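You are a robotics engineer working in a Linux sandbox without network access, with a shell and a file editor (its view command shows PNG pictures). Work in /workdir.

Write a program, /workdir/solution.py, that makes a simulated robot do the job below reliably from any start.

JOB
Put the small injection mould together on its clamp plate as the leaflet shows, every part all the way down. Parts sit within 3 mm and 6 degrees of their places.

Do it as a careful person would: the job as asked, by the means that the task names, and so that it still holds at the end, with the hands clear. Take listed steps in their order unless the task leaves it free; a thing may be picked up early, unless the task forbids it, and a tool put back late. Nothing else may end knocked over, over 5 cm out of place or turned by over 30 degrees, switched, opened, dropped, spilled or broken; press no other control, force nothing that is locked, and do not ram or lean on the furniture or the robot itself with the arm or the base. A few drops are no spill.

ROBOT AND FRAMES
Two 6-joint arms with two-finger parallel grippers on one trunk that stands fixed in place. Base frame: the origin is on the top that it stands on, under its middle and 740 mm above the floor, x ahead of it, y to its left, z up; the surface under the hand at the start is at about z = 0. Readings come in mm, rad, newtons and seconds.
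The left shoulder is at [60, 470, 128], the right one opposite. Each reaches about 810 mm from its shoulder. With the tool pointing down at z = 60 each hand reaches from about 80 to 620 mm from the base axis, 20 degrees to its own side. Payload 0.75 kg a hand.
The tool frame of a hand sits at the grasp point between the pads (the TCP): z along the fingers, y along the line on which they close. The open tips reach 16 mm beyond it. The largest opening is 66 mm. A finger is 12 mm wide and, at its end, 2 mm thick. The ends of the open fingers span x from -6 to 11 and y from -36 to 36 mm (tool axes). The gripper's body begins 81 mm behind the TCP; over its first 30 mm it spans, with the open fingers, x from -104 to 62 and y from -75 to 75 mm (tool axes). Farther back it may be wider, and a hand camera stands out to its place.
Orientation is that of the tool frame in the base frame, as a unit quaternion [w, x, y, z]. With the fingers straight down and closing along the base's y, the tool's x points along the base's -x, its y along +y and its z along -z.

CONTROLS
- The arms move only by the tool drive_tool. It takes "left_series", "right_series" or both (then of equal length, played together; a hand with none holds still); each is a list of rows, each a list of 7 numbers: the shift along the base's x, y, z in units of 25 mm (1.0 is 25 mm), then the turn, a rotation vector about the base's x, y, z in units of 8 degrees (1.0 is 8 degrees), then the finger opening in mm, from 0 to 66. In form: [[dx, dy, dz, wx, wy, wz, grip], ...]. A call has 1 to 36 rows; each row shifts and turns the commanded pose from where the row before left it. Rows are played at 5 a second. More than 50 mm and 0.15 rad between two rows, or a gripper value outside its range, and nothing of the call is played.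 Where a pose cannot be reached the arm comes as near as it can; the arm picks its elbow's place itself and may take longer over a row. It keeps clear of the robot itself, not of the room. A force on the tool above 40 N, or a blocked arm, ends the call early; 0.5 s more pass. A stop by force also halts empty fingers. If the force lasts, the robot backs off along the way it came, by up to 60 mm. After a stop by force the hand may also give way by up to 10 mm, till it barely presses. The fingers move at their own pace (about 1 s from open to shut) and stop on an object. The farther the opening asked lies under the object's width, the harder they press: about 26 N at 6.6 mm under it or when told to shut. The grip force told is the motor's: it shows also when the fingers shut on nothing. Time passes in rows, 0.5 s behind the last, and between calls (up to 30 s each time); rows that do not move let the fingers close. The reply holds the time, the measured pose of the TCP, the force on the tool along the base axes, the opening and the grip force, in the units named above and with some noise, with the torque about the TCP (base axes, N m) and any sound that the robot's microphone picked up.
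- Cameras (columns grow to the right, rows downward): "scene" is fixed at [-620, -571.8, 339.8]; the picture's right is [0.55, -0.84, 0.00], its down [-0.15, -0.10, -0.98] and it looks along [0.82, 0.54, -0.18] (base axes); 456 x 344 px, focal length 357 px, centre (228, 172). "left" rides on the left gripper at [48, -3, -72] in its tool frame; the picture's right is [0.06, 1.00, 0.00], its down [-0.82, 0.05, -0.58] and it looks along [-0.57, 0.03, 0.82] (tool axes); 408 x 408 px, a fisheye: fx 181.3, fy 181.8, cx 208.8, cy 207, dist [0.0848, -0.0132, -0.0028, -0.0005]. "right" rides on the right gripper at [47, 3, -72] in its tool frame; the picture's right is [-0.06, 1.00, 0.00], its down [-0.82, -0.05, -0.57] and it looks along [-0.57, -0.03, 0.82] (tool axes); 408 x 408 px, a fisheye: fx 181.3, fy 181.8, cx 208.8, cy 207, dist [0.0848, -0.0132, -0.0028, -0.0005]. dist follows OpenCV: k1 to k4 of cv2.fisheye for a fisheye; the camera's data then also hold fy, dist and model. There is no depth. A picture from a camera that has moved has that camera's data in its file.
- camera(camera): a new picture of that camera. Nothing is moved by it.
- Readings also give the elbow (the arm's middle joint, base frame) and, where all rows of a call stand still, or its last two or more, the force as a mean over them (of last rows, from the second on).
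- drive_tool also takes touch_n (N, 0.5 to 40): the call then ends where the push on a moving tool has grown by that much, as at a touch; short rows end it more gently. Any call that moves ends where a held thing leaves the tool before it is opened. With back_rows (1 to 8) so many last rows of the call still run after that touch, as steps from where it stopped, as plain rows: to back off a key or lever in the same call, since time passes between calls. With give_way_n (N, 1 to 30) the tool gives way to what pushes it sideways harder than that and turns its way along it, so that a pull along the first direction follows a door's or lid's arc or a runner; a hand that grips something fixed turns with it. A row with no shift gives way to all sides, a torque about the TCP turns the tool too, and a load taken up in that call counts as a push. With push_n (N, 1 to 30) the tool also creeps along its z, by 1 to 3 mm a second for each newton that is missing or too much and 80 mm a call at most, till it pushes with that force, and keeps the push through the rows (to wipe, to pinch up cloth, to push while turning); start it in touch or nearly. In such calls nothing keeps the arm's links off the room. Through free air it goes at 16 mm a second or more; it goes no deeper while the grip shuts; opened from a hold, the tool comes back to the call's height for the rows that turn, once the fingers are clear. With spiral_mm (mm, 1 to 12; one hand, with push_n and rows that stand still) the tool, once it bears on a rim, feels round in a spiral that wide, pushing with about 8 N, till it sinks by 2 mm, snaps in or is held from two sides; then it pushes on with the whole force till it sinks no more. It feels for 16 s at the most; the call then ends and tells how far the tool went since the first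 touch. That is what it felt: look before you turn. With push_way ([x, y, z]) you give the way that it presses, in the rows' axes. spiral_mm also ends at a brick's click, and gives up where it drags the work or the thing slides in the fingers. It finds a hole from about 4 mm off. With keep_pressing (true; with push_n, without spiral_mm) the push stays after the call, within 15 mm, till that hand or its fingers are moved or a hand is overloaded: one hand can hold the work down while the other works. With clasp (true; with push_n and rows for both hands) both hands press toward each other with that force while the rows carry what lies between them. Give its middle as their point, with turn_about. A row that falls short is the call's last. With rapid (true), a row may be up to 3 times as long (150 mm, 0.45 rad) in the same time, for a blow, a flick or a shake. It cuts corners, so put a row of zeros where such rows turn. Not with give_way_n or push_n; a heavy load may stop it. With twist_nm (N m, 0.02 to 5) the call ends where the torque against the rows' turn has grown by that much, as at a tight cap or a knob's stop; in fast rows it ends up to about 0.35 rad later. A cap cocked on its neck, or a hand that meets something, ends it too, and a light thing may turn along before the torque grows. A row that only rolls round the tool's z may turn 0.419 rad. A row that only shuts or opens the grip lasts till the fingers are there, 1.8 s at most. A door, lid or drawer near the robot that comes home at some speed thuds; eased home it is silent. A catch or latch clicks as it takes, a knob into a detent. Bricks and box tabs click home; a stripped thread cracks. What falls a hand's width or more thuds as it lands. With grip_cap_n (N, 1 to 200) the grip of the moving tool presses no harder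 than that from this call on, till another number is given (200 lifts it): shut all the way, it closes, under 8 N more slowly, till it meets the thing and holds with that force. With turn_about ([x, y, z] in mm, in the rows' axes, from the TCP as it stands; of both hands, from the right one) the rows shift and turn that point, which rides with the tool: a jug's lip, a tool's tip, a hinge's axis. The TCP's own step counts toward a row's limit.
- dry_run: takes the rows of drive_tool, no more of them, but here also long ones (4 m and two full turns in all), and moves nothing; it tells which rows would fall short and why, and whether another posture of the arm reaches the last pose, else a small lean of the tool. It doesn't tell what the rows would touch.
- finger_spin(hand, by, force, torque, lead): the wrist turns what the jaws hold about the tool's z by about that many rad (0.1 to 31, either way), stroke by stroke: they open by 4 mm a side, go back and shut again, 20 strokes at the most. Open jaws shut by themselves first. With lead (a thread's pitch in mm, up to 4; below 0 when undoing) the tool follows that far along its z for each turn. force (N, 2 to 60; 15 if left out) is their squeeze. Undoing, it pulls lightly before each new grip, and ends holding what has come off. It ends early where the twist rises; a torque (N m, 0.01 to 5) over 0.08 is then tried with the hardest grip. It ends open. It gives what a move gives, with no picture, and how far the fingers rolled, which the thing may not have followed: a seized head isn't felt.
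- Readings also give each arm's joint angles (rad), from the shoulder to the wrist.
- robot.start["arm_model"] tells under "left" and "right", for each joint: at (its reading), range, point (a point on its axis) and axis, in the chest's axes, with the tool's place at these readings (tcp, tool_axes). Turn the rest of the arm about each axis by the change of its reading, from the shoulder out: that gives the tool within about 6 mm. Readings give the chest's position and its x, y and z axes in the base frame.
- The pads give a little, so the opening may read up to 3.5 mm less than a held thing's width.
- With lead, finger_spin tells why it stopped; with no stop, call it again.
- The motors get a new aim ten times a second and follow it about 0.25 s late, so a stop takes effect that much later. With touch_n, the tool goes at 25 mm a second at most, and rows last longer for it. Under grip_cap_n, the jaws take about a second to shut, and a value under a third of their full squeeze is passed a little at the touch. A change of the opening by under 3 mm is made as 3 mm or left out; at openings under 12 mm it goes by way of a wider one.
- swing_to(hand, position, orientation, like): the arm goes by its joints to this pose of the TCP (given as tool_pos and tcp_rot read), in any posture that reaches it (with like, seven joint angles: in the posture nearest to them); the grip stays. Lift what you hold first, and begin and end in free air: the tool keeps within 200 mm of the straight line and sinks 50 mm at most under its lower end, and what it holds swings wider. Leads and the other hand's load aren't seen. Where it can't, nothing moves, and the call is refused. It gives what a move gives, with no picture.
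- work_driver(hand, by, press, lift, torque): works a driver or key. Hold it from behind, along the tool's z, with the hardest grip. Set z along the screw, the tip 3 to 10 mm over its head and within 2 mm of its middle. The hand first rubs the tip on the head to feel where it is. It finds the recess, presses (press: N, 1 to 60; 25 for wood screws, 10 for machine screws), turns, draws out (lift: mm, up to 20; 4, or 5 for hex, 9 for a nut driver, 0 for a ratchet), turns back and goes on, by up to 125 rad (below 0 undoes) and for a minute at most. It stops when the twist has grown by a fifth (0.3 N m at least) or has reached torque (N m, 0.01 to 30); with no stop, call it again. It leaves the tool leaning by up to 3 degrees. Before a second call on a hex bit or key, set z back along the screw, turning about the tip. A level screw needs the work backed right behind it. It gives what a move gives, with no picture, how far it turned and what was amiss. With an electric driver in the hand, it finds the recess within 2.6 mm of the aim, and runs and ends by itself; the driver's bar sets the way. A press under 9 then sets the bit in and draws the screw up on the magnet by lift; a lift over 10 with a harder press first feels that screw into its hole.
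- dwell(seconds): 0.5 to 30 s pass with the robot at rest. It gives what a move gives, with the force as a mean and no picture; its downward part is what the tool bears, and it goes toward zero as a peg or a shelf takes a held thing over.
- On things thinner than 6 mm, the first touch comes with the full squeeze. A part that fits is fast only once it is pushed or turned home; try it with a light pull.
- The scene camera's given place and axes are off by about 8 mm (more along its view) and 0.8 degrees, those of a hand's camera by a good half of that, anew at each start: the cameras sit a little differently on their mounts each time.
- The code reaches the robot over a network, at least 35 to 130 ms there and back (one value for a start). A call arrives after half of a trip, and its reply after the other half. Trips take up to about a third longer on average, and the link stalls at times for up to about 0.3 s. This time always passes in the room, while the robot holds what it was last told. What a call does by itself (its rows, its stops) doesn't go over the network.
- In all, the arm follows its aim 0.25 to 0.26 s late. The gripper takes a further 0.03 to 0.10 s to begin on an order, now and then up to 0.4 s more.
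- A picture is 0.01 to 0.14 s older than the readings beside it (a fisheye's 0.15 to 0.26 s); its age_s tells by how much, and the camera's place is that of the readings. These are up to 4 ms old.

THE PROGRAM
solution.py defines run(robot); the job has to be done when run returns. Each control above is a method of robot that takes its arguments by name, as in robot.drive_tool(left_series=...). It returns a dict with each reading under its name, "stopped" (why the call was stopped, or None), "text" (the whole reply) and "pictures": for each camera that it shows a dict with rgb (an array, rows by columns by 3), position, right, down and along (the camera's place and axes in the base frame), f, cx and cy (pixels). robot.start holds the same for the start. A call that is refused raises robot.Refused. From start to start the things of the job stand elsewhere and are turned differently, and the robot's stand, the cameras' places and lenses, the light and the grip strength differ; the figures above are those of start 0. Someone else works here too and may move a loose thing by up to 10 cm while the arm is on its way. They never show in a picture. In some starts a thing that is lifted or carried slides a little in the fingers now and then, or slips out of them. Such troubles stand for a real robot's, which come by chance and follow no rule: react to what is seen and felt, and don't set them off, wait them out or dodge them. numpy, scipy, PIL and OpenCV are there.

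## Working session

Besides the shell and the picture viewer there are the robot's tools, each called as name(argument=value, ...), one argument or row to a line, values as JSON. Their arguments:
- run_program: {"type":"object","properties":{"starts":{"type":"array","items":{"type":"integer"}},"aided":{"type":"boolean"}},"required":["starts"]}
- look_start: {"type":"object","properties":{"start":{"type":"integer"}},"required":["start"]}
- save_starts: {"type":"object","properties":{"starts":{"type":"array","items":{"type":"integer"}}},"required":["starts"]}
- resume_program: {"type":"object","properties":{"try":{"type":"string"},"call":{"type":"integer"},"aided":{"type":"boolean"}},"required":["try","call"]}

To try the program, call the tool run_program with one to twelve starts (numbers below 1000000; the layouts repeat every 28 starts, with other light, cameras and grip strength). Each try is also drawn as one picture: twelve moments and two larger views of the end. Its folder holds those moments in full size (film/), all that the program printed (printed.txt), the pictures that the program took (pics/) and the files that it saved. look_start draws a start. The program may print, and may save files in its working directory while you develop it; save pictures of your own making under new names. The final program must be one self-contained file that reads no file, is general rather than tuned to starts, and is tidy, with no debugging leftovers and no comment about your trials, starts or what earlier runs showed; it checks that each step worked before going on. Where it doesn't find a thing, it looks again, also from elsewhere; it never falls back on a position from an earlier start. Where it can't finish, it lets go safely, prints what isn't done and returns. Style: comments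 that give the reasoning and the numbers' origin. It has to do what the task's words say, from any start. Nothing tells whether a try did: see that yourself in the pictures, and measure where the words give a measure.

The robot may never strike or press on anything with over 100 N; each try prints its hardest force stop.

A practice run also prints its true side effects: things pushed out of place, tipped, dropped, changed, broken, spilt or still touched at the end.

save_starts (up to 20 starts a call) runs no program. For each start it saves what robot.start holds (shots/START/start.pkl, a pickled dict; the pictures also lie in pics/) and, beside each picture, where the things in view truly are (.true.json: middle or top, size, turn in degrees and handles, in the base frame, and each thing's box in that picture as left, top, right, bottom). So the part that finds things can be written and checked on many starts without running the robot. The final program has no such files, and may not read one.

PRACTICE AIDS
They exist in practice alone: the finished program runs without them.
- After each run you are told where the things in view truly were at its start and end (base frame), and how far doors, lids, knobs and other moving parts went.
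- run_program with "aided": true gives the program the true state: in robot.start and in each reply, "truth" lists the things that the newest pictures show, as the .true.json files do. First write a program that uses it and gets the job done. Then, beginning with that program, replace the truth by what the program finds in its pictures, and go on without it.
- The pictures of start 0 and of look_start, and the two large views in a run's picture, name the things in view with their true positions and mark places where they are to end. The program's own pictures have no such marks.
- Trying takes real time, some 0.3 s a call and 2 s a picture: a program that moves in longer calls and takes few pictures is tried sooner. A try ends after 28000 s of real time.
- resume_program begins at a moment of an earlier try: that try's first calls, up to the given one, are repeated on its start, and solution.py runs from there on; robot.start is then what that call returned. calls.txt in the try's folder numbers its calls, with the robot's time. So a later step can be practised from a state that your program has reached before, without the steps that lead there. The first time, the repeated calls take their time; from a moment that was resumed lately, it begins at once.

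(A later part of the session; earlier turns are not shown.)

```bash
cd /workdir && cat src/p5_arm.py src/p6_plan.py
```

```text
# ---------------------------------------------------------------------------------------------
# Moving an arm
# ---------------------------------------------------------------------------------------------

class Failed(Exception):
    """A step did not work out."""


# The joints' ranges from the arm model, less a margin; the elbow stays 0.3 rad off straight.
LOWEST = np.array([-2.9, -1.72, 0.5, -2.8, 0.35, -2.9])
HIGHEST = np.array([2.9, 1.15, 3.0, 2.8, 2.13, 2.9])
WAIST, SHOULDER, ELBOW, WRIST = 0, 1, 2, 4
HEAVY = np.isin(range(6), (SHOULDER, ELBOW))
TOUCH = 20  # N: friction that turns about changes the force's reading by up to 16 N
GIVE = np.array([0, 1 / 265e3, 1 / 227e3, 0, 0, 0])  # rad for each N mm, measured by pressing


class Arm(Hand):
    """Moves by joints, since friction acts joint by joint: each trails its aim by a lag that
    depends on the way it turns, and stands still while the aim lies between the two lags."""

    def __init__(self, robot, world, name):
        self.robot, self.name = robot, name
        self.read(robot.start)
        super().__init__(world, name, self.q, camera_pose(robot.start["pictures"][name]))
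        self.aim, self.synced, self.stopped, self.grip = self.q.copy(), False, None, OPEN
        # The lags as measured, with no overhang; they are relearned as the arm moves.
        self.lag = np.array([[-3, 0, -3, -3, -3, -3], [3, 12, 13, 3, 5, 3]]) / 1000

    def read(self, reply):
        side = -SIDE[self.name]
        q = np.delete(reply[self.name + "_joint angles"], 2) * (side, 1, 1, side, 1, side)
        # The angles are rounded to 1 mrad, the tool's place to 0.1 mm: both together are finer.
        tool, twists = forward(self.name, q)
        rows = (adjoint(shift(*-tool[:3, 3])) @ twists)[:3]
        miss = reply[self.name + "_tool_pos"] - tool[:3, 3]
        self.q = q + rows.T @ np.linalg.solve(rows @ rows.T + 170 ** 2 * np.eye(3), miss)
        self.gap = reply[self.name + "_finger_gap"]

    def lags(self, q):
        """Reading less aim for each joint, as it turns up and as it turns down. The shoulder's
        two grow by 6 and 33 mrad for each 300 mm that the arm's weight hangs out."""
        overhang = UPPER_ARM * np.sin(q[1] + CRANK) + 0.6 * FOREARM * np.sin(q[1] + q[2])
        return self.lag + np.outer([0.006, 0.033], np.eye(6)[SHOULDER]) * overhang / 300

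    def reaches(self, tool, margin=0.0):
        """The readings for this pose of the tool, or None if the joints can't get there."""
        q = self.joints_for(tool)
        within = q is not None and np.all((q > LOWEST + margin) & (q < HIGHEST - margin))
        return q if within else None

    def play(self, aims, **options):
        """One row for each aim and one at rest. Returns whether all were played in full."""
        steps = [self.aim]
        for aim in aims:
            # A jump across the lags can make a row longer than its 50 mm or 0.15 rad.
            a, b = forward(self.name, steps[-1])[0], forward(self.name, aim)[0]
            n = max(norm(b[:3, 3] - a[:3, 3]) / 46, norm(rotvec(a[:3, :3].T @ b[:3, :3])) / 0.14)
            steps.extend(np.linspace(steps[-1], aim, int(n) + 2)[1:])
        tools = [forward(self.name, q)[0] for q in steps + steps[-1:]]
        rows = [[*(b - a)[:3, 3] / 25, *rotvec(b[:3, :3] @ a[:3, :3].T) / (8 * DEG), self.grip]
                for a, b in zip(tools, tools[1:])]
        for series in np.array_split(rows, (len(rows) + 35) // 36):
            try:
                reply = self.robot.drive_tool(**{self.name + "_series": series.tolist()}, **options)
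            except self.robot.Refused as refusal:
                self.aim, self.synced = self.q.copy(), False
                raise Failed("a move was refused") from refusal
            self.read(reply)
            self.stopped = reply["stopped"]
            if self.stopped or "out of reach" in reply["text"] or "short" in reply["text"]:
                self.aim, self.synced = self.q.copy(), False  # the robot now aims about where it is
                self.sync()
                self.check_load()
                return False
        self.aim = steps[-1].copy()
        self.check_load()
        return True

    def check_load(self):
        """Fingers that have closed well under a held part's width have lost it."""
        body = self.load()
        if body and self.gap < width_in(body.shape, body.local) - 7:
            body.drop(body.pose())
            raise Failed(f"the {body.shape.name} has slipped from the fingers")

    def sync(self):
        """Rows count from the robot's own aim, which is not told; a swing sets it outright."""
        aim, side = self.q - self.lags(self.q).mean(0), -SIDE[self.name]
        tool = forward(self.name, aim)[0]
        try:
            self.read(self.robot.swing_to(
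                hand=self.name, position=tool[:3, 3].tolist(),
                like=np.insert(aim * (side, 1, 1, side, 1, side), 2, 0).tolist(),
                orientation=np.roll(Rotation.from_matrix(tool[:3, :3]).as_quat(), 1).tolist()))
        except self.robot.Refused:
            return
        self.aim, self.synced = aim, True

    def move(self, path, pace=30.0, touch=False):
        """Follow joint waypoints at so many mm a row, easing in and out, with the lags added.
        With touch, something may be in the way. Returns whether it got through."""
        path = np.vstack([self.q, path])
        tools = [forward(self.name, q)[0] for q in path]
        # A turn of 0.1 rad counts as 30 mm, which keeps both within a row's limits.
        lengths = [max(norm(b[:3, 3] - a[:3, 3]), 300 * np.abs(q - p).max(),
                       300 * norm(rotvec(a[:3, :3].T @ b[:3, :3]))) + 1e-6
                   for a, b, p, q in zip(tools, tools[1:], path, path[1:])]
        ends = np.r_[0, np.cumsum(lengths)]
        n = int(ends[-1] / pace) + 3
        speed = np.minimum(1, np.minimum(np.arange(n) + 0.5, n - 0.5 - np.arange(n)) / 2.5)
        along = np.r_[0, np.cumsum(speed)] / speed.sum() * ends[-1]
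        points = np.array([np.interp(along, ends, column) for column in path.T]).T
        aims, lag, way = [], self.resting_lag(), np.zeros(6)
        for point, ahead in zip(points[1:], [*points[4:], *points[-1:].repeat(3, axis=0)]):
            # A joint takes up its slack only for a way that is worth it.
            step = ahead - points[len(aims)]
            way = np.where(np.abs(step) > 0.003, np.sign(step), way)
            lag = np.select([way > 0, way < 0], self.lags(point), lag)
            aims.append(point - lag)
        if touch:
            return self.play(aims, touch_n=TOUCH)
        if not self.play(aims):
            return False
        if self.synced:
            # A load shifts both lags alike; the rest is friction, on the side that was tried.
            way *= np.abs(points[-1] - points[0]) > 0.008
            surprise = np.select([way > 0, way < 0], self.q - self.aim - self.lags(self.q), 0)
            self.lag += surprise * (0.25 + 0.25 * np.array([way > 0, way < 0]))
        return True

    def resting_lag(self):
        """For a joint that is to stand: well inside its two lags, where nothing shakes it loose."""
        low, high = self.lags(self.q)
        inset, lag = np.minimum((high - low) / 2, 0.008), self.q - self.aim
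        return np.clip(lag, low + inset, high - inset)

    def nudge(self, change):
        """Turn waist and wrist by small angles. A joint that sticks breaks loose by a jump of
        several mrad, but shaken with a fading swing it lands within 1 or 2 mrad."""
        shaken, before = change != 0, self.q
        aim = self.q + change - np.where(shaken, self.lag.mean(0), self.resting_lag())
        swing = np.array([8, 0, 0, 15, 22, 15]) / 1000 * shaken  # several times each joint's lag
        if self.play([aim + swing * k for k in (1.2, -1.1, 0.9, -0.75, 0.6, -0.45, 0.3, -0.15, 0)]):
            self.lag += 0.6 * shaken * (self.q - self.aim - self.lag.mean(0))
            # A heavy joint that crept was not resting between its lags: they lie that way.
            self.lag += 1.2 * HEAVY * (self.q - before)

    def line(self, tool, start=None):
        """Waypoints on the straight line to a pose, as far as it lies within reach."""
        start = self.pose() if start is None else start
        twist = to_twist(inverse(start) @ tool)
        path = []
        for part in np.linspace(0, 1, int(norm(twist[:3]) / 10) + 2)[1:]:
            q = self.reaches(start @ from_twist(twist * part), -0.04)
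            if q is not None:
                path.append(q)
        if not path:
            raise Failed("a pose is out of reach")
        return path

        self.grip = float(np.clip(opening, 0, OPEN))
        self.play([self.aim])

    def press(self, stages, enough=np.inf):
        """Press straight down. Each stage has a force, and a radius in mm by which waist and wrist
        circle meanwhile; it lasts for as long as the hand gets any deeper, up to a depth that is
        enough. Shoulder and elbow are wound up like springs by the torque that the force takes. A
        mere shift of the aim would let them give way, and so tilt the hand and drag it sideways."""
        start, depth = self.pose(), 0.0
        radius = norm((start[:3, 3] - shoulder_of(self.name))[:2])
        for force, sway in stages:
            angles = np.arange(14 if sway else 1) * np.pi / 4
            circle = sway * (np.outer(np.cos(angles), np.eye(6)[WAIST]) / radius
                             + np.outer(np.sin(angles), np.eye(6)[WRIST]) / HAND)
            circle[-3:] *= np.linspace(0.75, 0.25, len(circle[-3:]))[:, None]
            for _ in range(4):
                if depth > enough:
                    break
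                q = self.joints_for(shift(z=-depth) @ start)
                aim = (q - self.rates(shift(*PAD)) * GIVE * force
                       - np.where(HEAVY, self.lags(q)[0], self.lags(q).mean(0)))
                self.play([*np.linspace(self.aim, aim, 5)[1:], *(aim + circle), aim])
                before, depth = depth, start[2, 3] - self.pose()[2, 3]
                note("   press", force, sway, depth)
                if depth < before + 0.6:
                    break
        self.sync()

    def look(self):
        """Take a picture. Returns the bodies that it confirms."""
        reply = self.robot.camera(camera=self.name)
        return self.world.see(self, reply["pictures"][self.name], self.gap)

    def correction(self, carried, goal, lever, still=(ELBOW,)):
        """How to bring a frame that rides on the tool to a goal while some joints stay still:
        the change of the joints, how high the frame is over the goal, and the miss sideways
        that is left if the shoulder alone turns."""
        tool, twists = forward(self.name, self.q + self.offset())
        now = tool @ carried
        # A tilt of 3 degrees is given for 1 mm; a turn counts by the lever of the outermost hole.
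        weights = np.array([1, 1, 1, 20, 20, lever])
        rows = weights[:, None] * (adjoint(inverse(now)) @ twists)
        miss = weights * to_twist(inverse(now) @ goal)
        left = miss - rows[:, SHOULDER] * miss[2] / rows[2, SHOULDER]
        rows[:, still] = 0
        change = np.linalg.solve(rows.T @ rows + np.eye(6), rows.T @ miss)
        return change, -miss[2], norm(left[[0, 1, 5]])

    def rates(self, carried):
        """How fast a frame that rides on the tool rises with each joint."""
        tool, twists = forward(self.name, self.q + self.offset())
        return (adjoint(shift(*-(tool @ carried)[:3, 3])) @ twists)[2]

    def sunk(self, carried, depth):
        """The path that lowers a frame on the tool by turning the shoulder alone."""
        return [self.q - np.eye(6)[SHOULDER] * depth / self.rates(carried)[SHOULDER]]

    def line_up(self, carried, goal, lever, tolerance):
        """Stop about 6 mm over a goal, where a turn of the shoulder alone leads to it. Shoulder
        and elbow land up to 4 mm off, so the last is done by waist and wrist."""
        tool = goal @ inverse(carried)
        q = self.reaches(tool, -0.04)
        if q is None:
            raise Failed("a pose is out of reach")
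        radius = norm((goal[:3, 3] - shoulder_of(self.name))[:2])
        q[SHOULDER] -= 7 / radius
        for _ in range(5):
            change, height, miss = self.correction(carried, goal, lever)
            lean = norm(rotvec(self.pose(self.q + change)[:3, :3].T @ tool[:3, :3]))
            if miss > 8 or lean > 1.0 * DEG or height > 20:
                self.move(self.line(self.pose(q)), 10)
            elif not 2.5 < height < 13:
                self.move(self.sunk(carried, height - 7), 4)
            else:
                break
            if self.stopped:
                raise Failed("the hand has met something")
        for attempt in range(6):
            # The waist's long lever makes it coarse: it is left alone once it is near.
            near = attempt and abs(self.correction(carried, goal, lever)[0][WAIST]) * radius < 1.5
            still = (WAIST, ELBOW) if near else (ELBOW,)
            change, _, miss = self.correction(carried, goal, lever, still)
            change[SHOULDER] = 0
            if miss < tolerance and np.abs(change[3:5]).max() < 0.014:
                break
            effect = np.abs(change) * (radius, 0, 0, HAND, HAND, max(lever, 20))
            self.nudge(change * (effect > tolerance / 3))


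# ---------------------------------------------------------------------------------------------
# Planning: how to hold a part, and how to get from here to there
# ---------------------------------------------------------------------------------------------

TRAVEL = 135.0  # the height of the lowest point under way: the finished mould is 118 mm tall
# The hand camera in tool axes, taken as a box 28 mm wide and 20 deep behind its lens.
CAMERA = grid(*[np.linspace(-14, 14, 5)] * 2, (0, -20)) @ turn(-35 * DEG * Y).T + (48, 0, -72)


def gripper_points(gap):
    """Points on the gripper in tool axes, and the room that each should have: the fingers are
    placed by sight to about 2 mm, while the body's place and size are known less well."""
    # A finger widens with the distance d from its end as its edges do in the camera's picture.
    d = np.r_[0:40:3, 40:98:6][:, None]
    finger = np.vstack([np.hstack([x, y, 16 - d])
                        for x in (-1 - 0.37 * d, 4 - 0.08 * d, 9 + 0.2 * d)
                        for y in (0.1 * d, 3 + 0.44 * d)])
    # The body, by the robot's description.
    body = grid(np.linspace(-104, 62, 18), np.linspace(-75, 75, 16), (-81, -111, -150))
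    body = body[(body[:, 2] == -81) | (np.abs(body[:, 1]) == 75) | (np.abs(body[:, 0] + 21) > 82)]
    points = np.vstack([on_finger(finger, gap, 1), on_finger(finger, gap, -1), body, CAMERA])
    return points, np.r_[np.tile(2.5 + d[:, 0] / 30, 12), [10] * len(body), [5] * len(CAMERA)]


def distance_to_robot(points):
    """How far points are from the fixed parts of the robot, as measured in pictures: a post with
    a pole that leans back, and the arms' feet."""
    foot, top = np.array([0, 0, 60.0]), np.array([-110, 0, 560.0])
    along = np.clip((points - foot) @ (top - foot) / norm(top - foot) ** 2, 0, 1)
    pole = norm(points - foot - along[:, None] * (top - foot), axis=1) - 22
    feet = np.hypot(points[:, 0] - 60, np.abs(points[:, 1]) - 470) - 106
    post = norm(points[:, :2], axis=1) - 47
    return np.minimum(pole, np.maximum(np.minimum(post, feet), points[:, 2] - 62))


def lack_of_room(world, tool, points, room, held=None):
    """By how many mm the gripper's points, at worst, have less room than they should."""
    points = apply(tool, points)
    lack = (room - distance_to_robot(points)).max()
    for body in world.bodies:
        if body.known() and body is not held and not isinstance(body.parent, Hand):
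            local = apply(inverse(body.pose()), points)
            near = ((local[:, 2] < body.shape.height + 15)
                    & (norm(local[:, :2], axis=1) < body.shape.radius + 15))
            if near.any():
                lack = max(lack, (room[near] - body.shape.distance(local[near])).max())
    return max(0.0, lack)


def past_the_work(points):
    """The cost of reaching out of the work's area, 140 mm to either side of the table's middle at
    x = 130. It is small over a margin of 50 mm. Beyond that the leaflet may stand, which leans
    back by 0.7 mm for each mm of its 265 mm height."""
    beyond = np.abs(points[:, 0] - 130) - 140 - 0.7 * points[:, 2]
    depth = np.max(beyond, where=points[:, 2] < 280, initial=0)
    return depth / 40 + max(0, depth - 50) / 2


def envelope(arm):
    """Points on the gripper and under its load, and the room that each should have under way."""
    points, room = gripper_points(arm.gap)
    if arm.load():
        length, width, _ = arm.load().shape.outline
        under = grid(np.linspace(-0.5, 0.5, 13) * length, np.linspace(-0.5, 0.5, 5) * width, [0])
        points = np.vstack([points, apply(arm.load().local, under)])
        room = np.r_[room, [10] * len(under)]
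    return points, room + 4


def vantage(arm, q, body, slant=None):
    """Joints from which a body shows past the fingers and their load: q with the waist and the
    last joint turned, which leaves the arm's sag as it is. To tell the body's height, the view
    has to slant: by so many mm aside for each mm down."""
    points, room = envelope(arm)
    radius = norm((arm.pose(q)[:3, 3] - shoulder_of(arm.name))[:2])

    def lack(joints):
        tool = arm.pose(joints)
        return lack_of_room(arm.world, tool, points, room) + 2 * past_the_work(apply(tool, points))

    best = np.inf, q
    moves = grid(range(-160, 161, 20), (0, -30, 30, -60, 60, -90, 90) if arm.load() else (0,))
    for effort, aside, roll in sorted((abs(a) / 50 + abs(r) / 20, a, r) for a, r in moves):
        there = q + np.array([aside / radius, 0, 0, 0, 0, roll * DEG])
        camera = arm.pose(there) @ arm.camera.local
        ray = apply(body.pose(), Z * body.shape.height / 2) - camera[:3, 3]
        tangent = norm(ray[:2]) / -ray[2]
        cost = effort + (15 * abs(tangent - slant) if slant else 0)
        if cost < best[0] and tangent < 1 and abs(there[5]) < HIGHEST[5]:
            cost += max(lack(q + (there - q) * part) for part in (0.33, 0.67, 1))
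            if cost < best[0]:
                cost += 30 * ramp(arm.world.share_from(arm, there, body), 0.55, 0.0)
                best = min(best, (cost, there), key=lambda option: option[0])
    return best[1]


def route(arm, goal):
    """Joint waypoints to a goal: straight there if that is clear, else by way of open space."""
    points, room = envelope(arm)
    side, ways = SIDE[arm.name], [[]]
    for x, y, z in (200, 250, 200), (200, 150, 230), (230, 300, 260), (120, 260, 220):
        via = arm.reaches(pose(hand_down(-side * 70 * DEG), (x, side * y, z)))
        if via is not None:
            ways += [[via], [np.r_[via[:5], arm.q[5]], np.r_[via[:5], goal[5]]]]
    best = np.inf, None
    for way in ways:
        corners = [arm.q, *way, goal]
        path = np.vstack([np.linspace(a, b, int(np.abs(b - a).max() / 0.06) + 2)[1:]
                          for a, b in zip(corners, corners[1:])])
        lack = 0
        for q in path[1:-1]:
            tool = arm.pose(q)
            # Things may have been moved unseen, so all should stay over the pillars' 107 mm.
            lack += (lack_of_room(arm.world, tool, points, room)
                     + max(0, 112 - apply(tool, points)[:, 2].min())
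                     + 0.3 * past_the_work(apply(tool, points)))
        if lack == 0:
            return path
        best = min(best, (lack + 0.3 * len(path), path), key=lambda b: b[0])
    return best[1]


def holding(shape, yaw, pitch):
    """The tool's pose in the frame of a part that it holds."""
    height = GRIPS[shape][1] + 4 + 3 * abs(pitch)
    # Held in its very middle, the ejector plate would bring the camera down on a pillar.
    aside = -6 if shape is EJECTOR else 0
    return pose(hand_down(yaw, pitch), Z * height) @ shift(*-PAD) @ shift(aside)


def stand_cost(arm, place, grip, opening, rise, held=None):
    """What speaks against holding a part at a place with this grip, and raising it from there.
    All costs count in mm of room that the gripper lacks."""
    tool = place @ grip
    low, high = arm.reaches(tool, 0.02), arm.reaches(shift(z=rise) @ tool, 0.02)
    if low is None or high is None or norm(low - high, np.inf) > 1.2:
        return np.inf
    points, room = gripper_points(min(OPEN, opening))
    lack = max(lack_of_room(arm.world, tool, points, room, held),
               (room - distance_to_robot(apply(shift(z=rise) @ tool, points))).max(),
               (room - apply(tool, points)[:, 2])[room > 4].max())
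    wrist = tool[:3, 3] - HAND * tool[:3, 2] - shoulder_of(arm.name)
    # An arm is hard to steer when it is twisted, stretched out or close to its own axis.
    awkward = (0.15 * low[5] ** 2 + 0.5 * low[3] ** 2 + 3 * ramp(high[ELBOW], 0.85, 0.5)
               + 3 * ramp(norm(wrist[:2]), 180, 60)
               + 3 * ramp(norm((tool[:3, 3] - shoulder_of(arm.name))[:2]), 160, 80))
    # The robot itself stops the camera some millimetres short of its post.
    guarded = 2 * max(0, 8 - distance_to_robot(apply(tool, CAMERA)).min())
    return awkward + guarded + lack + 0.5 * lack ** 2 + past_the_work(apply(tool, points))


def free_spots(world, body, near):
    """Poses on the table where a part has room all round, the nearest to a point first."""
    spots = grid(range(0, 261, 20), range(-340, 341, 20), [0])
    room = np.minimum(distance_to_robot(spots) - 40, 300 - spots[:, 0])
    for other in world.bodies:
        if other.known() and other is not body and not isinstance(other.parent, Hand):
            room = np.minimum(room, other.shape.distance(apply(inverse(other.pose()), spots)))
    cost = norm(spots[:, :2] - near, axis=1) + 8 * np.maximum(0, body.shape.radius + 30 - room)
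    return [flat(x, y, yaw_of(body.pose())) for x, y, _ in spots[np.argsort(cost)]]


def best_plan(arm, body, here, seats, by_ends=False):
    """The cheapest way for an arm to take a part from here to one of some seats: its cost, the
    seat, and the tool's pose in the part's frame at picking and in the seat's frame at placing.
    Both grips have the same pitch, but most parts may arrive turned about their axis."""
    shape = body.shape
    yaws = np.arange(90 if by_ends else 0, 360, 15 if shape.round else 180) * DEG
    width = width_in(shape, flat(0, 0, yaws[0]))
    one_way = shape in TIPPED and not shape.round and shape.part not in (SPRING, SPACER)
    put_yaws = yaws[::len(yaws) // 2] if shape in TIPPED else yaws  # it is righted about its y
    best = np.inf, None, None, None
    for pitch in np.array([0, 8, -8, 16, -16, 24, -24, 32, -32, 40, -40]) * DEG:
        base = (pitch / (14 * DEG)) ** 2
        if base > best[0]:
            break
        takes = np.array([holding(shape, yaw, pitch) for yaw in yaws])
        picks = base + np.array([stand_cost(arm, here, grip, width + 16, TRAVEL - here[2, 3], body)
                                 for grip in takes])
        for seat, yaw in itertools.product(seats, put_yaws) if picks.min() < best[0] else ():
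            put = holding(shape, yaw, pitch)
            rise = OVER - seat[2, 3] if tilt_of(seat) < 0.5 else TRAVEL
            turns = Rotation.from_matrix((inverse(seat @ put) @ here @ takes)[:, :3, :3])
            costs = (picks + turns.magnitude() * (0.2 if shape.round else 1.5)
                     + stand_cost(arm, seat, put, width + 9, rise, body))
            costs[one_way & (yaws != yaw)] = np.inf
            if costs.min() < best[0]:
                best = costs.min(), seat, takes[costs.argmin()], put
    return best
```

```bash
cd /workdir && cat src/p7_job.py
```

```text
# ---------------------------------------------------------------------------------------------
# The job
# ---------------------------------------------------------------------------------------------

# Where a hand's camera goes to look for things: x, y toward the arm's own side, z.
VIEWS = [(150, 80, 330), (130, 280, 330), (170, 170, 260), (90, 220, 260), (230, 280, 280)]
# Light pushes (N) with a sway (mm), under which a part that binds works its way down.
WRIGGLE = [(6, 6), (12, 6)]
# Ever wider twists in tool axes within which a held part is sought. Between flat pads it can only
# slide along x and z and turn about y.
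SLIDES = [(0.3, 0.2, 0.3, 0.004, 0.008, 0.004), (3, 0.3, 3, 0.01, 0.08, 0.01),
          (7, 0.3, 6, 0.02, 0.2, 0.02)]


def lever_of(shape):
    """How far from a part's middle a wrong turn of it begins to matter."""
    return {EJECTOR: 17, SPACER: 12}.get(shape, 8 if shape.round else 62)


class Job:
    """The steps of the work. Each checks its result, and raises Failed if that is amiss."""

    def __init__(self, robot):
        self.world = World()
        self.arms = [Arm(robot, self.world, name) for name in SIDE]
        self.busy = list(self.arms)  # the arms that are not parked
        for arm in self.arms:
            self.world.see_fingers(arm, Picture(robot.start["pictures"][arm.name]), arm.gap)

    # Getting about

    def go(self, arm, tool):
        """Bring the tool to a pose above the work."""
        if not arm.synced:
            arm.sync()
        goal = arm.reaches(tool, -0.04)
        if goal is None:
            raise Failed("a pose is out of reach")
        if not arm.move(route(arm, goal), 25 if arm.load() else 40):
            raise Failed("the arm was stopped on its way")

    def rise(self, arm):
        """Straight up until the fingertips, or what they hold, are over all that stands about."""
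        tallest = max(body.shape.height for body in self.world.bodies if body.parent is not arm)
        clear = max(TRAVEL, tallest + 15)
        for aside in 0, 15, 30, 0:
            lowest = arm.load().pose()[2, 3] if arm.load() else apply(arm.pose(), 16 * Z)[2]
            if lowest > clear - 12 or arm.move(arm.line(shift(z=clear - lowest) @ arm.pose()), 14):
                return
            self.back_off(arm, aside)  # the robot may be keeping the gripper off its post
        raise Failed("the arm was stopped on its way up")

    @staticmethod
    def back_off(arm, by):
        """A short way aside, to where the way up leads farthest from the post and the feet."""
        points = apply(arm.pose(), envelope(arm)[0])
        way = max((turn(k * 30 * DEG * Z) @ (by, 0, 4) for k in range(12)),
                  key=lambda way: sum(distance_to_robot(points + way + z * Z).min()
                                      for z in (0, 50, 100)))
        # All in one row: the robot ends a call at the first row that is too near to its body.
        q = arm.line(shift(*way) @ arm.pose())[-1]
        arm.play([q - np.where(q > arm.q, *arm.lags(q))], touch_n=TOUCH)

    def park(self, arm):
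        """Up and out to the arm's own side, clear of the work and of the other arm."""
        side = SIDE[arm.name]
        self.rise(arm)
        self.go(arm, pose(hand_down(-side * 30 * DEG), (250, side * 480, 290)))
        self.busy.remove(arm)

    def take_turn(self, arm):
        """Only one arm is out at a time. It begins with its fingers open."""
        for other in list(self.busy):
            if other is not arm:
                self.park(other)
        self.busy = [arm]
        self.rise(arm)
        if arm.grip < OPEN:
            arm.set_grip(OPEN)

    # Finding things

    def view(self, arm, x, y, z):
        """Look from a place of the camera, with the fingers toward the other arm."""
        self.take_turn(arm)
        camera = pose(hand_down(-SIDE[arm.name] * 90 * DEG), (x, y, z))
        self.go(arm, camera @ shift(*-arm.nominal_mount[:3, 3]))
        arm.look()

    def survey(self):
        """Each hand looks its half of the table over."""
        for arm in self.arms[::-1]:
            self.park(arm)
        for arm in self.arms:
            for x, y, z in VIEWS[:2]:
                self.view(arm, x, SIDE[arm.name] * y, z)

    def inspect(self, body):
        """Tell which way up a fallen part lies, by a look from near by, best from its side."""
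        near, options = body.pose(), []
        for arm, yaw, back in itertools.product(self.arms, (90, -90, 0, 180), (45, 75, 105, 135)):
            # The part stays on the camera's axis, between the fingers. Plates show only from aside.
            grip = (pose(hand_down(yaw * DEG), Z * body.shape.height)
                    @ shift(*-back * arm.nominal_mount[:3, 2]))
            if body.shape.radius < 40 or abs(yaw) == 90 and back > 100:
                cost = stand_cost(arm, near, grip, OPEN, max(0, TRAVEL - near[2, 3] - back))
                cost += back / 20 + 3 * (abs(yaw) != 90) + (arm not in self.busy)
                options += [(cost, yaw, arm, near @ grip)] if cost < 30 else []
        while options:
            _, yaw, arm, tool = min(options, key=lambda option: option[0])
            self.take_turn(arm)
            self.go(arm, shift(z=max(0, TRAVEL + 16 - tool[2, 3])) @ tool)
            arm.move(arm.line(tool), 20)
            body.lost = True
            if body in arm.look():
                return
            options = [option for option in options if option[1] != yaw]

    def find(self, part):
        """The bodies of a kind that are yet to be fitted, after looking from place to place until
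        there is one. One that has fallen comes first: it may lie in the others' way."""
        bodies = [b for b in self.world.bodies if b.shape.part is part]
        bodies = [b for b in bodies if b.fallen] or bodies
        views = [(arm, x, SIDE[arm.name] * y, z) for arm in self.arms for x, y, z in VIEWS]
        last = next((b.pose() for b in bodies if b.known()), np.eye(4))
        views.sort(key=lambda view: norm(last[:2, 3] - view[1:3]))
        if bodies[0].fallen:
            views.insert(0, (self.busy[0], *last[:2, 3], 240))
        for k, view in enumerate([None] + views + views):
            if k == len(views) + 1 and part is not self.world.mould.shape:
                bodies[0].drop(last)  # something may have knocked it over
            try:
                if view:
                    self.view(*view)
                for body in bodies:
                    if body.fallen and not body.lost:
                        self.inspect(body)
            except Failed:
                continue
            found = [b for b in bodies if b.known() and not (b.lost or b.parent and b.parent.lost)]
            if found:
                return found
        raise Failed(f"no {part.name} is to be seen")

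    def plan(self, part, seat):
        """Choose the arm, the part, the grips for taking and for putting, and a spot on the table
        if it can't go straight to its seat: it has to be righted, or no arm has room at both ends.
        A cost of 30 means that the gripper lacks 7 mm of room, and one of 300 that it lacks 23."""
        self.find(self.world.mould.shape)
        bodies, seat = self.find(part), self.world.mould.pose() @ seat
        first = bodies[0]
        spots = free_spots(self.world, first, (seat[:2, 3] + first.pose()[:2, 3]) / 2)[:12:3]

        def goals(body, spots):
            if body.shape is part:
                return [seat]
            return [spot @ flat(0, 0, k * 30 * DEG) @ body.shape.righted
                    for spot in spots for k in range(12)]

        options = []
        for body, arm in itertools.product(bodies, self.arms):
            cost, goal, take, put = best_plan(arm, body, body.pose(), goals(body, spots))
            options.append((cost, arm, body, take, put, None if goal is seat else goal))
        if min(option[0] for option in options) > 30:
            # Just to be moved, a part that is short enough may also be taken by its flat ends.
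            short = not (first.shape.round or part is BUSH) and first.shape.outline[0] < OPEN - 10
            yaws = [0] if first.shape.round else [0, 60, 120]
            for spot in [spot @ flat(0, 0, yaw * DEG) for spot in spots for yaw in yaws]:
                onward = min(best_plan(a, first, spot, goals(first, [spot]))[0] for a in self.arms)
                for arm, by_ends in itertools.product(self.arms, {False, short}):
                    cost, _, take, put = best_plan(arm, first, first.pose(), [spot], by_ends)
                    options.append((cost + onward + 15, arm, first, take, put, spot))
        cost, *plan = min(options, key=lambda option: option[0] + (option[1] not in self.busy))
        note("cost", cost, [round(o[0], 1) for o in options[:4]])
        if cost > 300:
            raise Failed(f"there is no way to carry the {part.name}")
        return plan

    # Handling a part

    def grasp(self, arm, body, grip):
        """Close the fingers on a part, after two looks at it on the way down."""
        shape, carried, planned = body.shape, inverse(grip), body.pose()
        width, tips = width_in(shape, grip), GRIPS[shape][1]
        self.take_turn(arm)

        def check():
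            missed, moved = body not in arm.look(), inverse(planned) @ body.pose()
            if missed and body.missed:
                body.drop(planned)  # twice in a row: it no longer stands as it did
            body.missed = missed
            # The grip was chosen for its room, which holds only near the planned place.
            strayed = norm(moved[:2, 3]) > 12 or abs(yaw_of(moved)) > 20 * DEG
            if missed or strayed or body.shape is not shape:
                raise Failed(f"the {shape.name} is not where it was")

        near = max(45, shape.outline[2] - tips + 20)
        self.go(arm, shift(z=max(TRAVEL - planned[2, 3], near)) @ planned @ grip)
        check()
        arm.grip = min(OPEN, width + 16)
        arm.move(arm.line(shift(z=near) @ body.pose() @ grip), 20)
        check()
        lever = 8 if shape.round else 30
        if shape.outline[2] - tips > 6:
            arm.line_up(carried, shift(z=shape.outline[2] - tips) @ body.pose(), lever, 1.5)
        arm.line_up(carried, body.pose(), lever, 2.0)
        for _ in range(3):
            height = arm.correction(carried, body.pose(), lever)[1]
            if height < 1.5 or not arm.move(arm.sunk(carried, height), 4, touch=True):
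                break
        note("pick off", to_twist(inverse(body.pose()) @ arm.pose() @ carried) * (1, 1, 1, 57, 57, 57))
        arm.set_grip(0)
        if abs(arm.gap + 1.5 - width) > 3.5:  # the pads give by up to 3.5 mm
            arm.set_grip(width + 16)
            body.drop(planned)
            raise Failed(f"the fingers missed the {shape.name}")
        # Closing has centred the part between the pads.
        local = inverse(arm.pose()) @ body.pose()
        local[1, 3] = 0
        body.put(local, arm, np.zeros((6, 6)))
        self.let_slide(body, (1.5, 0.6, 1.5, 0.02, 0.025, 0.02))
        arm.forget(0.3)
        if shape.radius > 50 and distance_to_robot(apply(arm.pose(), envelope(arm)[0])).min() < 8:
            self.back_off(arm, 10)  # a plate that scrapes on an arm's foot tilts in the fingers

    @staticmethod
    def let_slide(body, by):
        """Allow for a held part's having moved between the pads by this much, in tool axes."""
        a = adjoint(inverse(body.local) @ shift(*PAD))
        body.loosen(a @ np.diag(np.square(by)) @ a.T)

    def measure(self, arm):
        """Look, and make sure of how the held part sits. Returns all that is seen."""
        body = arm.load()
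        for slide in SLIDES:
            self.let_slide(body, slide)
            seen = arm.look()
            if body in seen:
                break
            arm.set_grip(0)  # the opening tells whether it is there at all
        else:
            raise Failed(f"the {body.shape.name} doesn't show in the hand")
        # Held by its top 5 mm, a part tilts at the first touch, so it is put down and taken anew.
        # Only the bush would stand too unsafely. A slide under 4.5 mm may be an error of sight.
        tips = apply(inverse(body.local), PAD + 4 * Z)[2]
        top = body.shape.box[2] if body.shape.box else body.shape.height
        if tips > max(GRIPS[body.shape][1] + 4.5, top - 5) and body.shape is not BUSH:
            raise Failed(f"the {body.shape.name} has slid to the fingertips")
        return seen

    def release(self, arm, shape, *place):
        """Let go of the held part, which then has this shape and place, and rise from it."""
        body = arm.load()
        arm.set_grip(width_in(body.shape, body.local) + 12)
        body.shape = shape
        body.put(*place)
        arm.forget(0.3)
        self.rise(arm)
        arm.set_grip(OPEN)

    def set_down(self, arm, spot):
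        """Put the held part on the table."""
        body = arm.load()
        self.rise(arm)
        self.go(arm, shift(z=TRAVEL) @ spot @ inverse(body.local))
        for _ in range(2):
            arm.move(arm.line(shift(z=-6) @ spot @ inverse(body.local)), 5, touch=True)
            here = body.pose()
            if here[2, 3] < spot[2, 3] + 5:
                break
        else:
            raise Failed(f"something is in the way of the {body.shape.name}")
        ways_up = [(s, here @ body.shape.rest @ inverse(s.rest)) for s in POSTURES[body.shape.part]]
        shape, here = min(ways_up, key=lambda option: tilt_of(option[1]))
        here = flat(*here[:2, 3], yaw_of(here))
        self.release(arm, shape, here, None, ON_TABLE + spread(2, 0, 0, 0.03))

    def empty_hands(self):
        """After a failed step: put down what is held."""
        for arm in self.arms:
            body = arm.load()
            if not body:
                continue
            near, grip = (170, SIDE[arm.name] * 200), inverse(body.local)
            spots = [spot @ flat(0, 0, yaw * DEG)
                     for spot in free_spots(self.world, body, near)[:40:4] for yaw in (0, 90, -90)]
            spots.sort(key=lambda spot: stand_cost(arm, spot, grip, OPEN, TRAVEL, body))
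            for spot in spots[:12:4]:
                with contextlib.suppress(Failed):
                    self.set_down(arm, spot)
                if not arm.load():
                    break
            else:
                raise Failed(f"there is no room to put the {body.shape.name} down")

    def thread(self, arm, seat, meets):
        """Bring the held part over its seat and onto its pins or into its hole. Returns whether
        it went on."""
        body, mould = arm.load(), self.world.mould
        lever = lever_of(body.shape)

        def over():
            q = arm.reaches(self.above(seat, OVER) @ inverse(body.local), -0.04)
            if q is None:
                raise Failed("the seat is out of reach")
            return q

        # A held plate hides the mould, so that is measured from beside it. From there only the
        # waist and the last joint turn, which leaves the other joints' errors as they are.
        planned = mould.pose()
        self.rise(arm)
        self.go(arm, arm.pose(vantage(arm, over(), mould)))
        note("vantage", self.world.share_from(arm, arm.q, mould), (arm.q - over())[[0, 5]] / DEG)
        if mould not in self.measure(arm) or norm(mould.pose()[:2, 3] - planned[:2, 3]) > 20:
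            raise Failed("the clamp plate is not where it was")
        arm.move([np.r_[over()[0], arm.q[1:5], over()[5]]], 20)
        if meets < 100:
            arm.line_up(body.local, self.above(seat, OVER - 8), lever, 3.0)
            self.measure(arm)
        arm.line_up(body.local, self.above(seat, meets), lever, 1.5)
        self.measure(arm)
        arm.line_up(body.local, self.above(seat, meets), lever, 0.5)
        note("miss", arm.correction(body.local, self.above(seat, meets), lever)[2], "height", self.height(body) - meets)
        # The shoulder alone runs truest, and the first millimetres are the ones that count.
        # The arm gives about 1 mm for each N, so a part that misses bears on the pin with 10 N.
        arm.move(arm.sunk(body.local, self.height(body) - meets + 8), 4, touch=True)
        note("engaged", not arm.stopped, self.height(body) - meets)
        if self.height(body) > meets - 4.5:
            # Feel round for the way in. A wide sway would turn a round part over in the fingers.
            sways = [3] if body.shape.round else [3, 5, 7]
            arm.press([(5, sway) for sway in sways], self.height(body) - meets + 5.5)
            note("engaged", False, self.height(body) - meets)
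        return self.height(body) < meets - 4.5

    def above(self, seat, height):
        """The pose of a part at this height straight over its seat."""
        return self.world.mould.pose() @ shift(z=height - seat[2, 3]) @ seat

    def height(self, body):
        """The height of a part's underside over the clamp plate's."""
        return (inverse(self.world.mould.pose()) @ body.pose())[2, 3]

    def lower(self, arm, seat):
        """Slide the held part down till it touches. Returns how high over its seat it is felt."""
        body = arm.load()
        # An insert is only set into the mouth of its pocket: pushed hard there, it cocks and jams.
        stop = 7 if body.shape is INSERT else -8
        arm.move(arm.line(self.above(seat, seat[2, 3] + stop) @ inverse(body.local)), 5, touch=True)
        note("lowered", False, self.height(body) - seat[2, 3])
        if body.shape is INSERT:
            if self.height(body) - seat[2, 3] > 16:  # nearer to the pin's tip than to the pocket
                raise Failed("the core insert has missed its pin")
            # The grip keeps it upright. It slides till the fingertips come down on its flange.
            arm.press(WRIGGLE + [(19, 4), (27, 0)])
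            return self.height(body) - seat[2, 3] + GRIPS[INSERT][1] - TOPS[INSERT][1]
        if self.height(body) - seat[2, 3] > 3:
            arm.press(WRIGGLE)
        felt = self.height(body) - seat[2, 3]
        return max(felt, 0) + 5 if body.shape is BUSH else felt  # the bush slides in the fingers

    def tamp(self, arm, body, grip, force):
        """Press a part down from above: in the fingers it would slide at about 20 N. Returns the
        height at which it is felt afterwards."""
        opening, top = TOPS[body.shape]
        carried = inverse(shift(z=top - GRIPS[body.shape][1]) @ grip)
        arm.grip = opening
        hover = max(20, TRAVEL - self.height(body) - top)
        self.go(arm, shift(z=hover) @ body.pose() @ inverse(carried))
        if body.shape.height > top:
            arm.line_up(carried, shift(z=body.shape.height - top) @ body.pose(), 8, 0.6)
        arm.line_up(carried, body.pose(), 8, 1.0)
        arm.move(arm.sunk(carried, arm.correction(carried, body.pose(), 8)[1] + 3), 4, touch=True)
        note("pressed", (inverse(self.world.mould.pose()) @ arm.pose() @ carried)[2, 3])
        arm.press([(force, 0)])
        felt = (inverse(self.world.mould.pose()) @ arm.pose() @ carried)[2, 3]
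        note("pressed", felt)
        arm.forget(0.5)
        self.take_turn(arm)
        return felt

    def sits(self, arm, body, seat, felt):
        """Whether a part that was let go is down on its seat. Both the height at which it was
        felt and the one that is seen may be 2 mm off, and 3 mm and 6 degrees are allowed."""
        mould, shown = self.world.mould, False
        if felt > 4.5:
            return False
        # The part is assumed to stand 3 mm high, so that the picture has to show that it doesn't.
        play = spread(0.9 if body.shape is SPRING else 0.4, 5, 0.3 / body.shape.radius, 0.01)
        for slant in 0.7, 0.45:
            body.put(shift(z=max(felt, 3)) @ seat, mould, play)
            arm.move([vantage(arm, arm.q, body, slant)])
            if body in arm.look() and body.support > 0.6:
                shown, off = True, to_twist(inverse(seat) @ body.local)
                note("verify", off * (1, 1, 1, 57, 57, 57), body.support)
                down = abs(off[2]) < (4 if felt < 2.5 else 2)
                if down and norm(off[:2]) < 2.5 and norm(off[3:5]) < 4 * DEG:
                    return True
        if not shown:
            body.put(shift(z=felt) @ seat, mould, spread(0.5, 2, 0.02, 0.01))
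        return not shown and abs(felt) < 2.5

    def place(self, arm, grip, seat, meets):
        """Take the held part to its seat, let go, and make sure that it is all the way down."""
        body, mould = arm.load(), self.world.mould
        # The part keeps its turn in the hand; a round one is taken to have the planned turn.
        facing = yaw_of(grip @ body.local)
        seat = seat @ flat(0, 0, facing if body.shape.round else np.pi * round(facing / np.pi))
        grip = flat(0, 0, -yaw_of(seat)) @ grip
        for _ in range(3):
            if self.thread(arm, seat, meets):
                felt = self.lower(arm, seat)
                # A plate that stops this high has missed one of its pins; pressing would wedge it.
                if felt < 6 or body.shape.round:
                    break
        else:
            raise Failed(f"the {body.shape.name} doesn't go on")
        note("pressed", felt)
        self.release(arm, body.shape, shift(z=felt) @ seat, mould, spread(0.4, 2, 0.01, 0.01))
        mould.loosen(spread(1.0, 0, 0, 0.01))  # it is light enough to be pushed along
        # A push fit takes up to 25 N, and at 40 N the robot stops by itself.
        forces = [31, 31, 27]
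        while not self.sits(arm, body, seat, felt):
            # An insert that has jammed in the mouth of its pocket only comes free upward.
            if not forces or body.shape is INSERT and felt > 6:
                body.loosen(spread(1.5, 2, 0.04, 0.03))
                raise Failed(f"the {body.shape.name} is not all the way down")
            felt = self.tamp(arm, body, grip, forces.pop()) - seat[2, 3]
        self.world.bodies.remove(body)
        mould.shape.parts.append((body.shape, seat[:3, 3]))

    def withdraw(self, arm):
        """At the end: take the hand clear. A load that found no room is let down where it is."""
        body = arm.load()
        try:
            if body:
                arm.move(arm.line(shift(z=-body.pose()[2, 3] - 6) @ arm.pose()), 5, touch=True)
                self.release(arm, body.shape, body.pose(), None, ASKEW)
            self.park(arm)
        except Failed as failure:
            print(f"The {arm.name} hand could not be parked ({failure}).")

    def fit_part(self, part, x, z, meets):
        """One step of the leaflet, begun anew from where things then are until the part sits."""
        seat, reason = shift(x, 0, z), "it was only moved about"
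        for _ in range(12):
            if not any(arm.load() for arm in self.arms):
                arm, body, take, put, spot = self.plan(part, seat)
            try:
                if not arm.load():
                    self.grasp(arm, body, take)
                self.rise(arm)
                self.measure(arm)
                if spot is None:
                    return self.place(arm, put, seat, meets)
                self.set_down(arm, spot @ flat(0, 0, yaw_of(put @ body.local)))
            except Failed as failure:
                reason = failure
                note("FAILED", failure)
            # The bush stays in the hand for another try at its seat: it easily falls over.
            if part is not BUSH or spot is not None:
                self.empty_hands()
        raise Failed(reason)


def run(robot):
    job = Job(robot)
    try:
        job.survey()
        for step in STEPS:
            job.fit_part(*step)
    except (Failed, robot.Refused, np.linalg.LinAlgError) as failure:
        left = ", ".join(step[0].name for step in STEPS[len(job.world.mould.shape.parts) - 1:])
        print(f"Not done: {left} ({failure}).")
    for arm in list(job.busy):
        job.withdraw(arm)
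```

```bash
cd /workdir && ls runs/050_start2041 && ls runs/050_start2041/film | head -20 && python3 sm.py 050_start2041 | cut -c1-220; python3 sm.py 050 | grep -E "==|FAILED" | cut -c1-110; ls; ls v | head -50
```

```text
calls.txt
film
film.png
log.pkl
notes.txt
pics
printed.txt
solution.py
00_0s.png
01_25s.png
02_76s.png
03_102s.png
04_156s.png
05_197s.png
06_290s.png
07_363s.png
08_504s.png
09_626s.png
10_813s.png
11_897s.png
== 050_start2041
 | cost 14.41 [inf, np.float64(14.4)]
ejecpi r0 pk(3,-0,1) V65[-15,0] m0.3/5 e-7 l1.6 p1.6 v(-0.0,0.0,1.6;0.1;73) | cost 0.04 [np.float64(0.0), np.float64(1.3), np.float64(0.0), np.float64(4.0)]
retusp l0 pk(-0,-0,0) V66 m0.3/5 e-8 l1.0 p1.0 v(0.1,-0.5,1.0;1.6;97) | cost 0.39 [np.float64(0.4), np.float64(3.0)]
retusp l8 pk(0,-1,0) V87 m0.2/8 e-8 l-0.6 p-0.6 v(-0.0,-0.2,2.9;0.5;82) | cost 0.30 [np.float64(165.7), np.float64(1.3), np.float64(1.7), np.float64(0.3)]
spacbl r0 pk(-0,1,0) V77 m0.3/6 e-3 eT-10 l0.0 p0.0 v(0.1,0.1,0.4;0.2;86) | cost 1.25 [np.float64(132.2), np.float64(1.2)]
spacbl r0 pk(1,0,1) V56[-9,30] m0.5/4 e-7 l-0.8 p-0.8 v(0.1,0.0,0.5;0.1;63) | cost 0.84 [inf, np.float64(0.8)]
corepl r0 pk(1,-0,0) V62[-16,-0] m0.2/4 e-8 l2.1 p2.1 v(-0.4,-0.6,1.6;0.1;96) | cost 0.01 [np.float64(0.0), np.float64(8.7), np.float64(0.0), np.float64(3.3)]
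corein l0 pk(0,-1,0) V71 m0.4/4 e-3 eT-7 l10.3 p10.7 | FAILED the core insert is not all the way down | cost 0.01 [np.float64(4.0), np.float64(12.4), np.float64(0.0), np.float64(0.0)]
corein l0 pk(-8,-0,1) V67 m0.4/7 e-7 l10.9 p-0.1 v(0.0,0.1,-0.4;0.9;84) | cost 0.01 [np.float64(0.0), np.float64(8.8)]
corein l0 pk(-1,-1,1) V83 m0.5/5 e-7 l8.2 p-0.9 v(0.1,0.1,-0.4;1.0;82) | cost 1.36 [np.float64(1.4), np.float64(11.9)]
cavipl l0 pk(-0,-1,1) V51[14,-0] m0.4/5 e-8 l0.9 p0.9 v(0.1,-0.2,0.5;0.0;98) | cost 0.06 [np.float64(0.1), np.float64(5.9)]
sprubu l0 pk(1,-2,2) V78 m0.3/6 e-2 eT-7 l3.4 p5.0 p81.2 !350F p81.5 v(0.1,0.1,-0.5;0.2;94) | cost 0.34 [np.float64(0.3), inf]
locari l8 pk(0,-1,1) V89[18,0] m0.4/6 e-8 l-1.4 p-1.4 v(-0.1,0.0,-0.5;0.3;84)
== 050_start2035
== 050_start2036
ejecpi l0 pk(1,0,0) V64[16,-30] | FAILED the ejector pin plate has slid to the fingertips | cost 1.23 [np.floa
retusp r0 | FAILED the return spring is not where it was | cost 0.12 [np.float64(3.5), np.float64(0.1)]
retusp r0 | FAILED the return spring is not where it was | cost 0.12 [np.float64(3.7), np.float64(0.1)]
cavipl r8 | FAILED the cavity plate is not where it was | cost 1.20 [np.float64(5.6), np.float64(1.2)]
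cavipl r8 | FAILED the cavity plate is not where it was | cost 1.14 [np.float64(4.1), np.float64(1.1)]
locari r8 pk(0,1,1) V77[-17,-0] | FAILED the locating ring has slid to the fingertips | cost 0.33 [np.float64(
== 050_start2037
== 050_start2038
locari l0 pk(0,-1,0) V80[19,0] | FAILED the locating ring has slid to the fingertips | cost 0.16 [np.float64(0
== 050_start2039
spacbl r8 | FAILED the spacer block is not where it was | cost 0.81 [inf, np.float64(0.8)]
== 050_start2040
cavipl l16 pk(-1,0,1) V55[-10,-60] m0.4/3 e-8 l1.9 p1.9 v(-0.0,-0.0,4.8;0.2;87) v(-0.2,0.2,6.5;0.1;98) p87.5 p
== 050_start2041
corein l0 pk(0,-1,0) V71 m0.4/4 e-3 eT-7 l10.3 p10.7 | FAILED the core insert is not all the way down | cost 0
== 050_start2042
== 050_start2043
== 050_start2044
corepl l0 | FAILED the core plate is not where it was | cost 0.63 [np.float64(0.6), inf]
== 050_start2045
== 050_start2046
corepl r0 | FAILED the core plate is not where it was | cost 1.32 [inf, np.float64(1.3)]
corepl r0 | FAILED the core plate is not where it was | cost 13.83 [inf, np.float64(13.8)]
an1.py
an10.py
an11.py
an12.py
an13.py
an14.py
an15.py
an16.py
an17.py
an18.py
an19.py
an2.py
an3.py
an4.py
an5.py
an6.py
an7.py
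an8.py
an9.py
bushx.py
bushy.py
cal.pkl
calls.py
devtail.py
dr.py
dropx.py
dropy.py
dv.py
e2.py
e3.py
e4.py
e5.py
e6.py
e7.py
e8.py
e9.py
ed.py
explib.py
kin.py
lay.py
mk.sh
mv.py
mv2.py
mv3.py
ob.py
obs.pkl
ov.py
pics
rawlib.py
rp.py
rs.sh
runs
shots
sm.py
solution.py
src
src_ctx4
src_ctx6
src_ctx7
src_ctx8
src_ctx9
start0
t1.py
t10.py
t11.py
t12.py
t13.py
t14.py
t15.py
t16.py
t16b.py
t17.py
t18.py
t19.py
t2.py
t20.py
t21.py
t22.py
t23.py
t24.py
t25.py
t26.py
t27.py
t28.py
t29.py
t3.py
t30.py
t31.py
t32.py
t33.py
t34.py
t35.py
t36.py
t37.py
t4.py
t5.py
t6.py
t7.py
t8.py
t9.py
tipx.py
tool_list.py
trk.py
v
vl.py
vw.py
a.png
sc0.png
sc1.png
```

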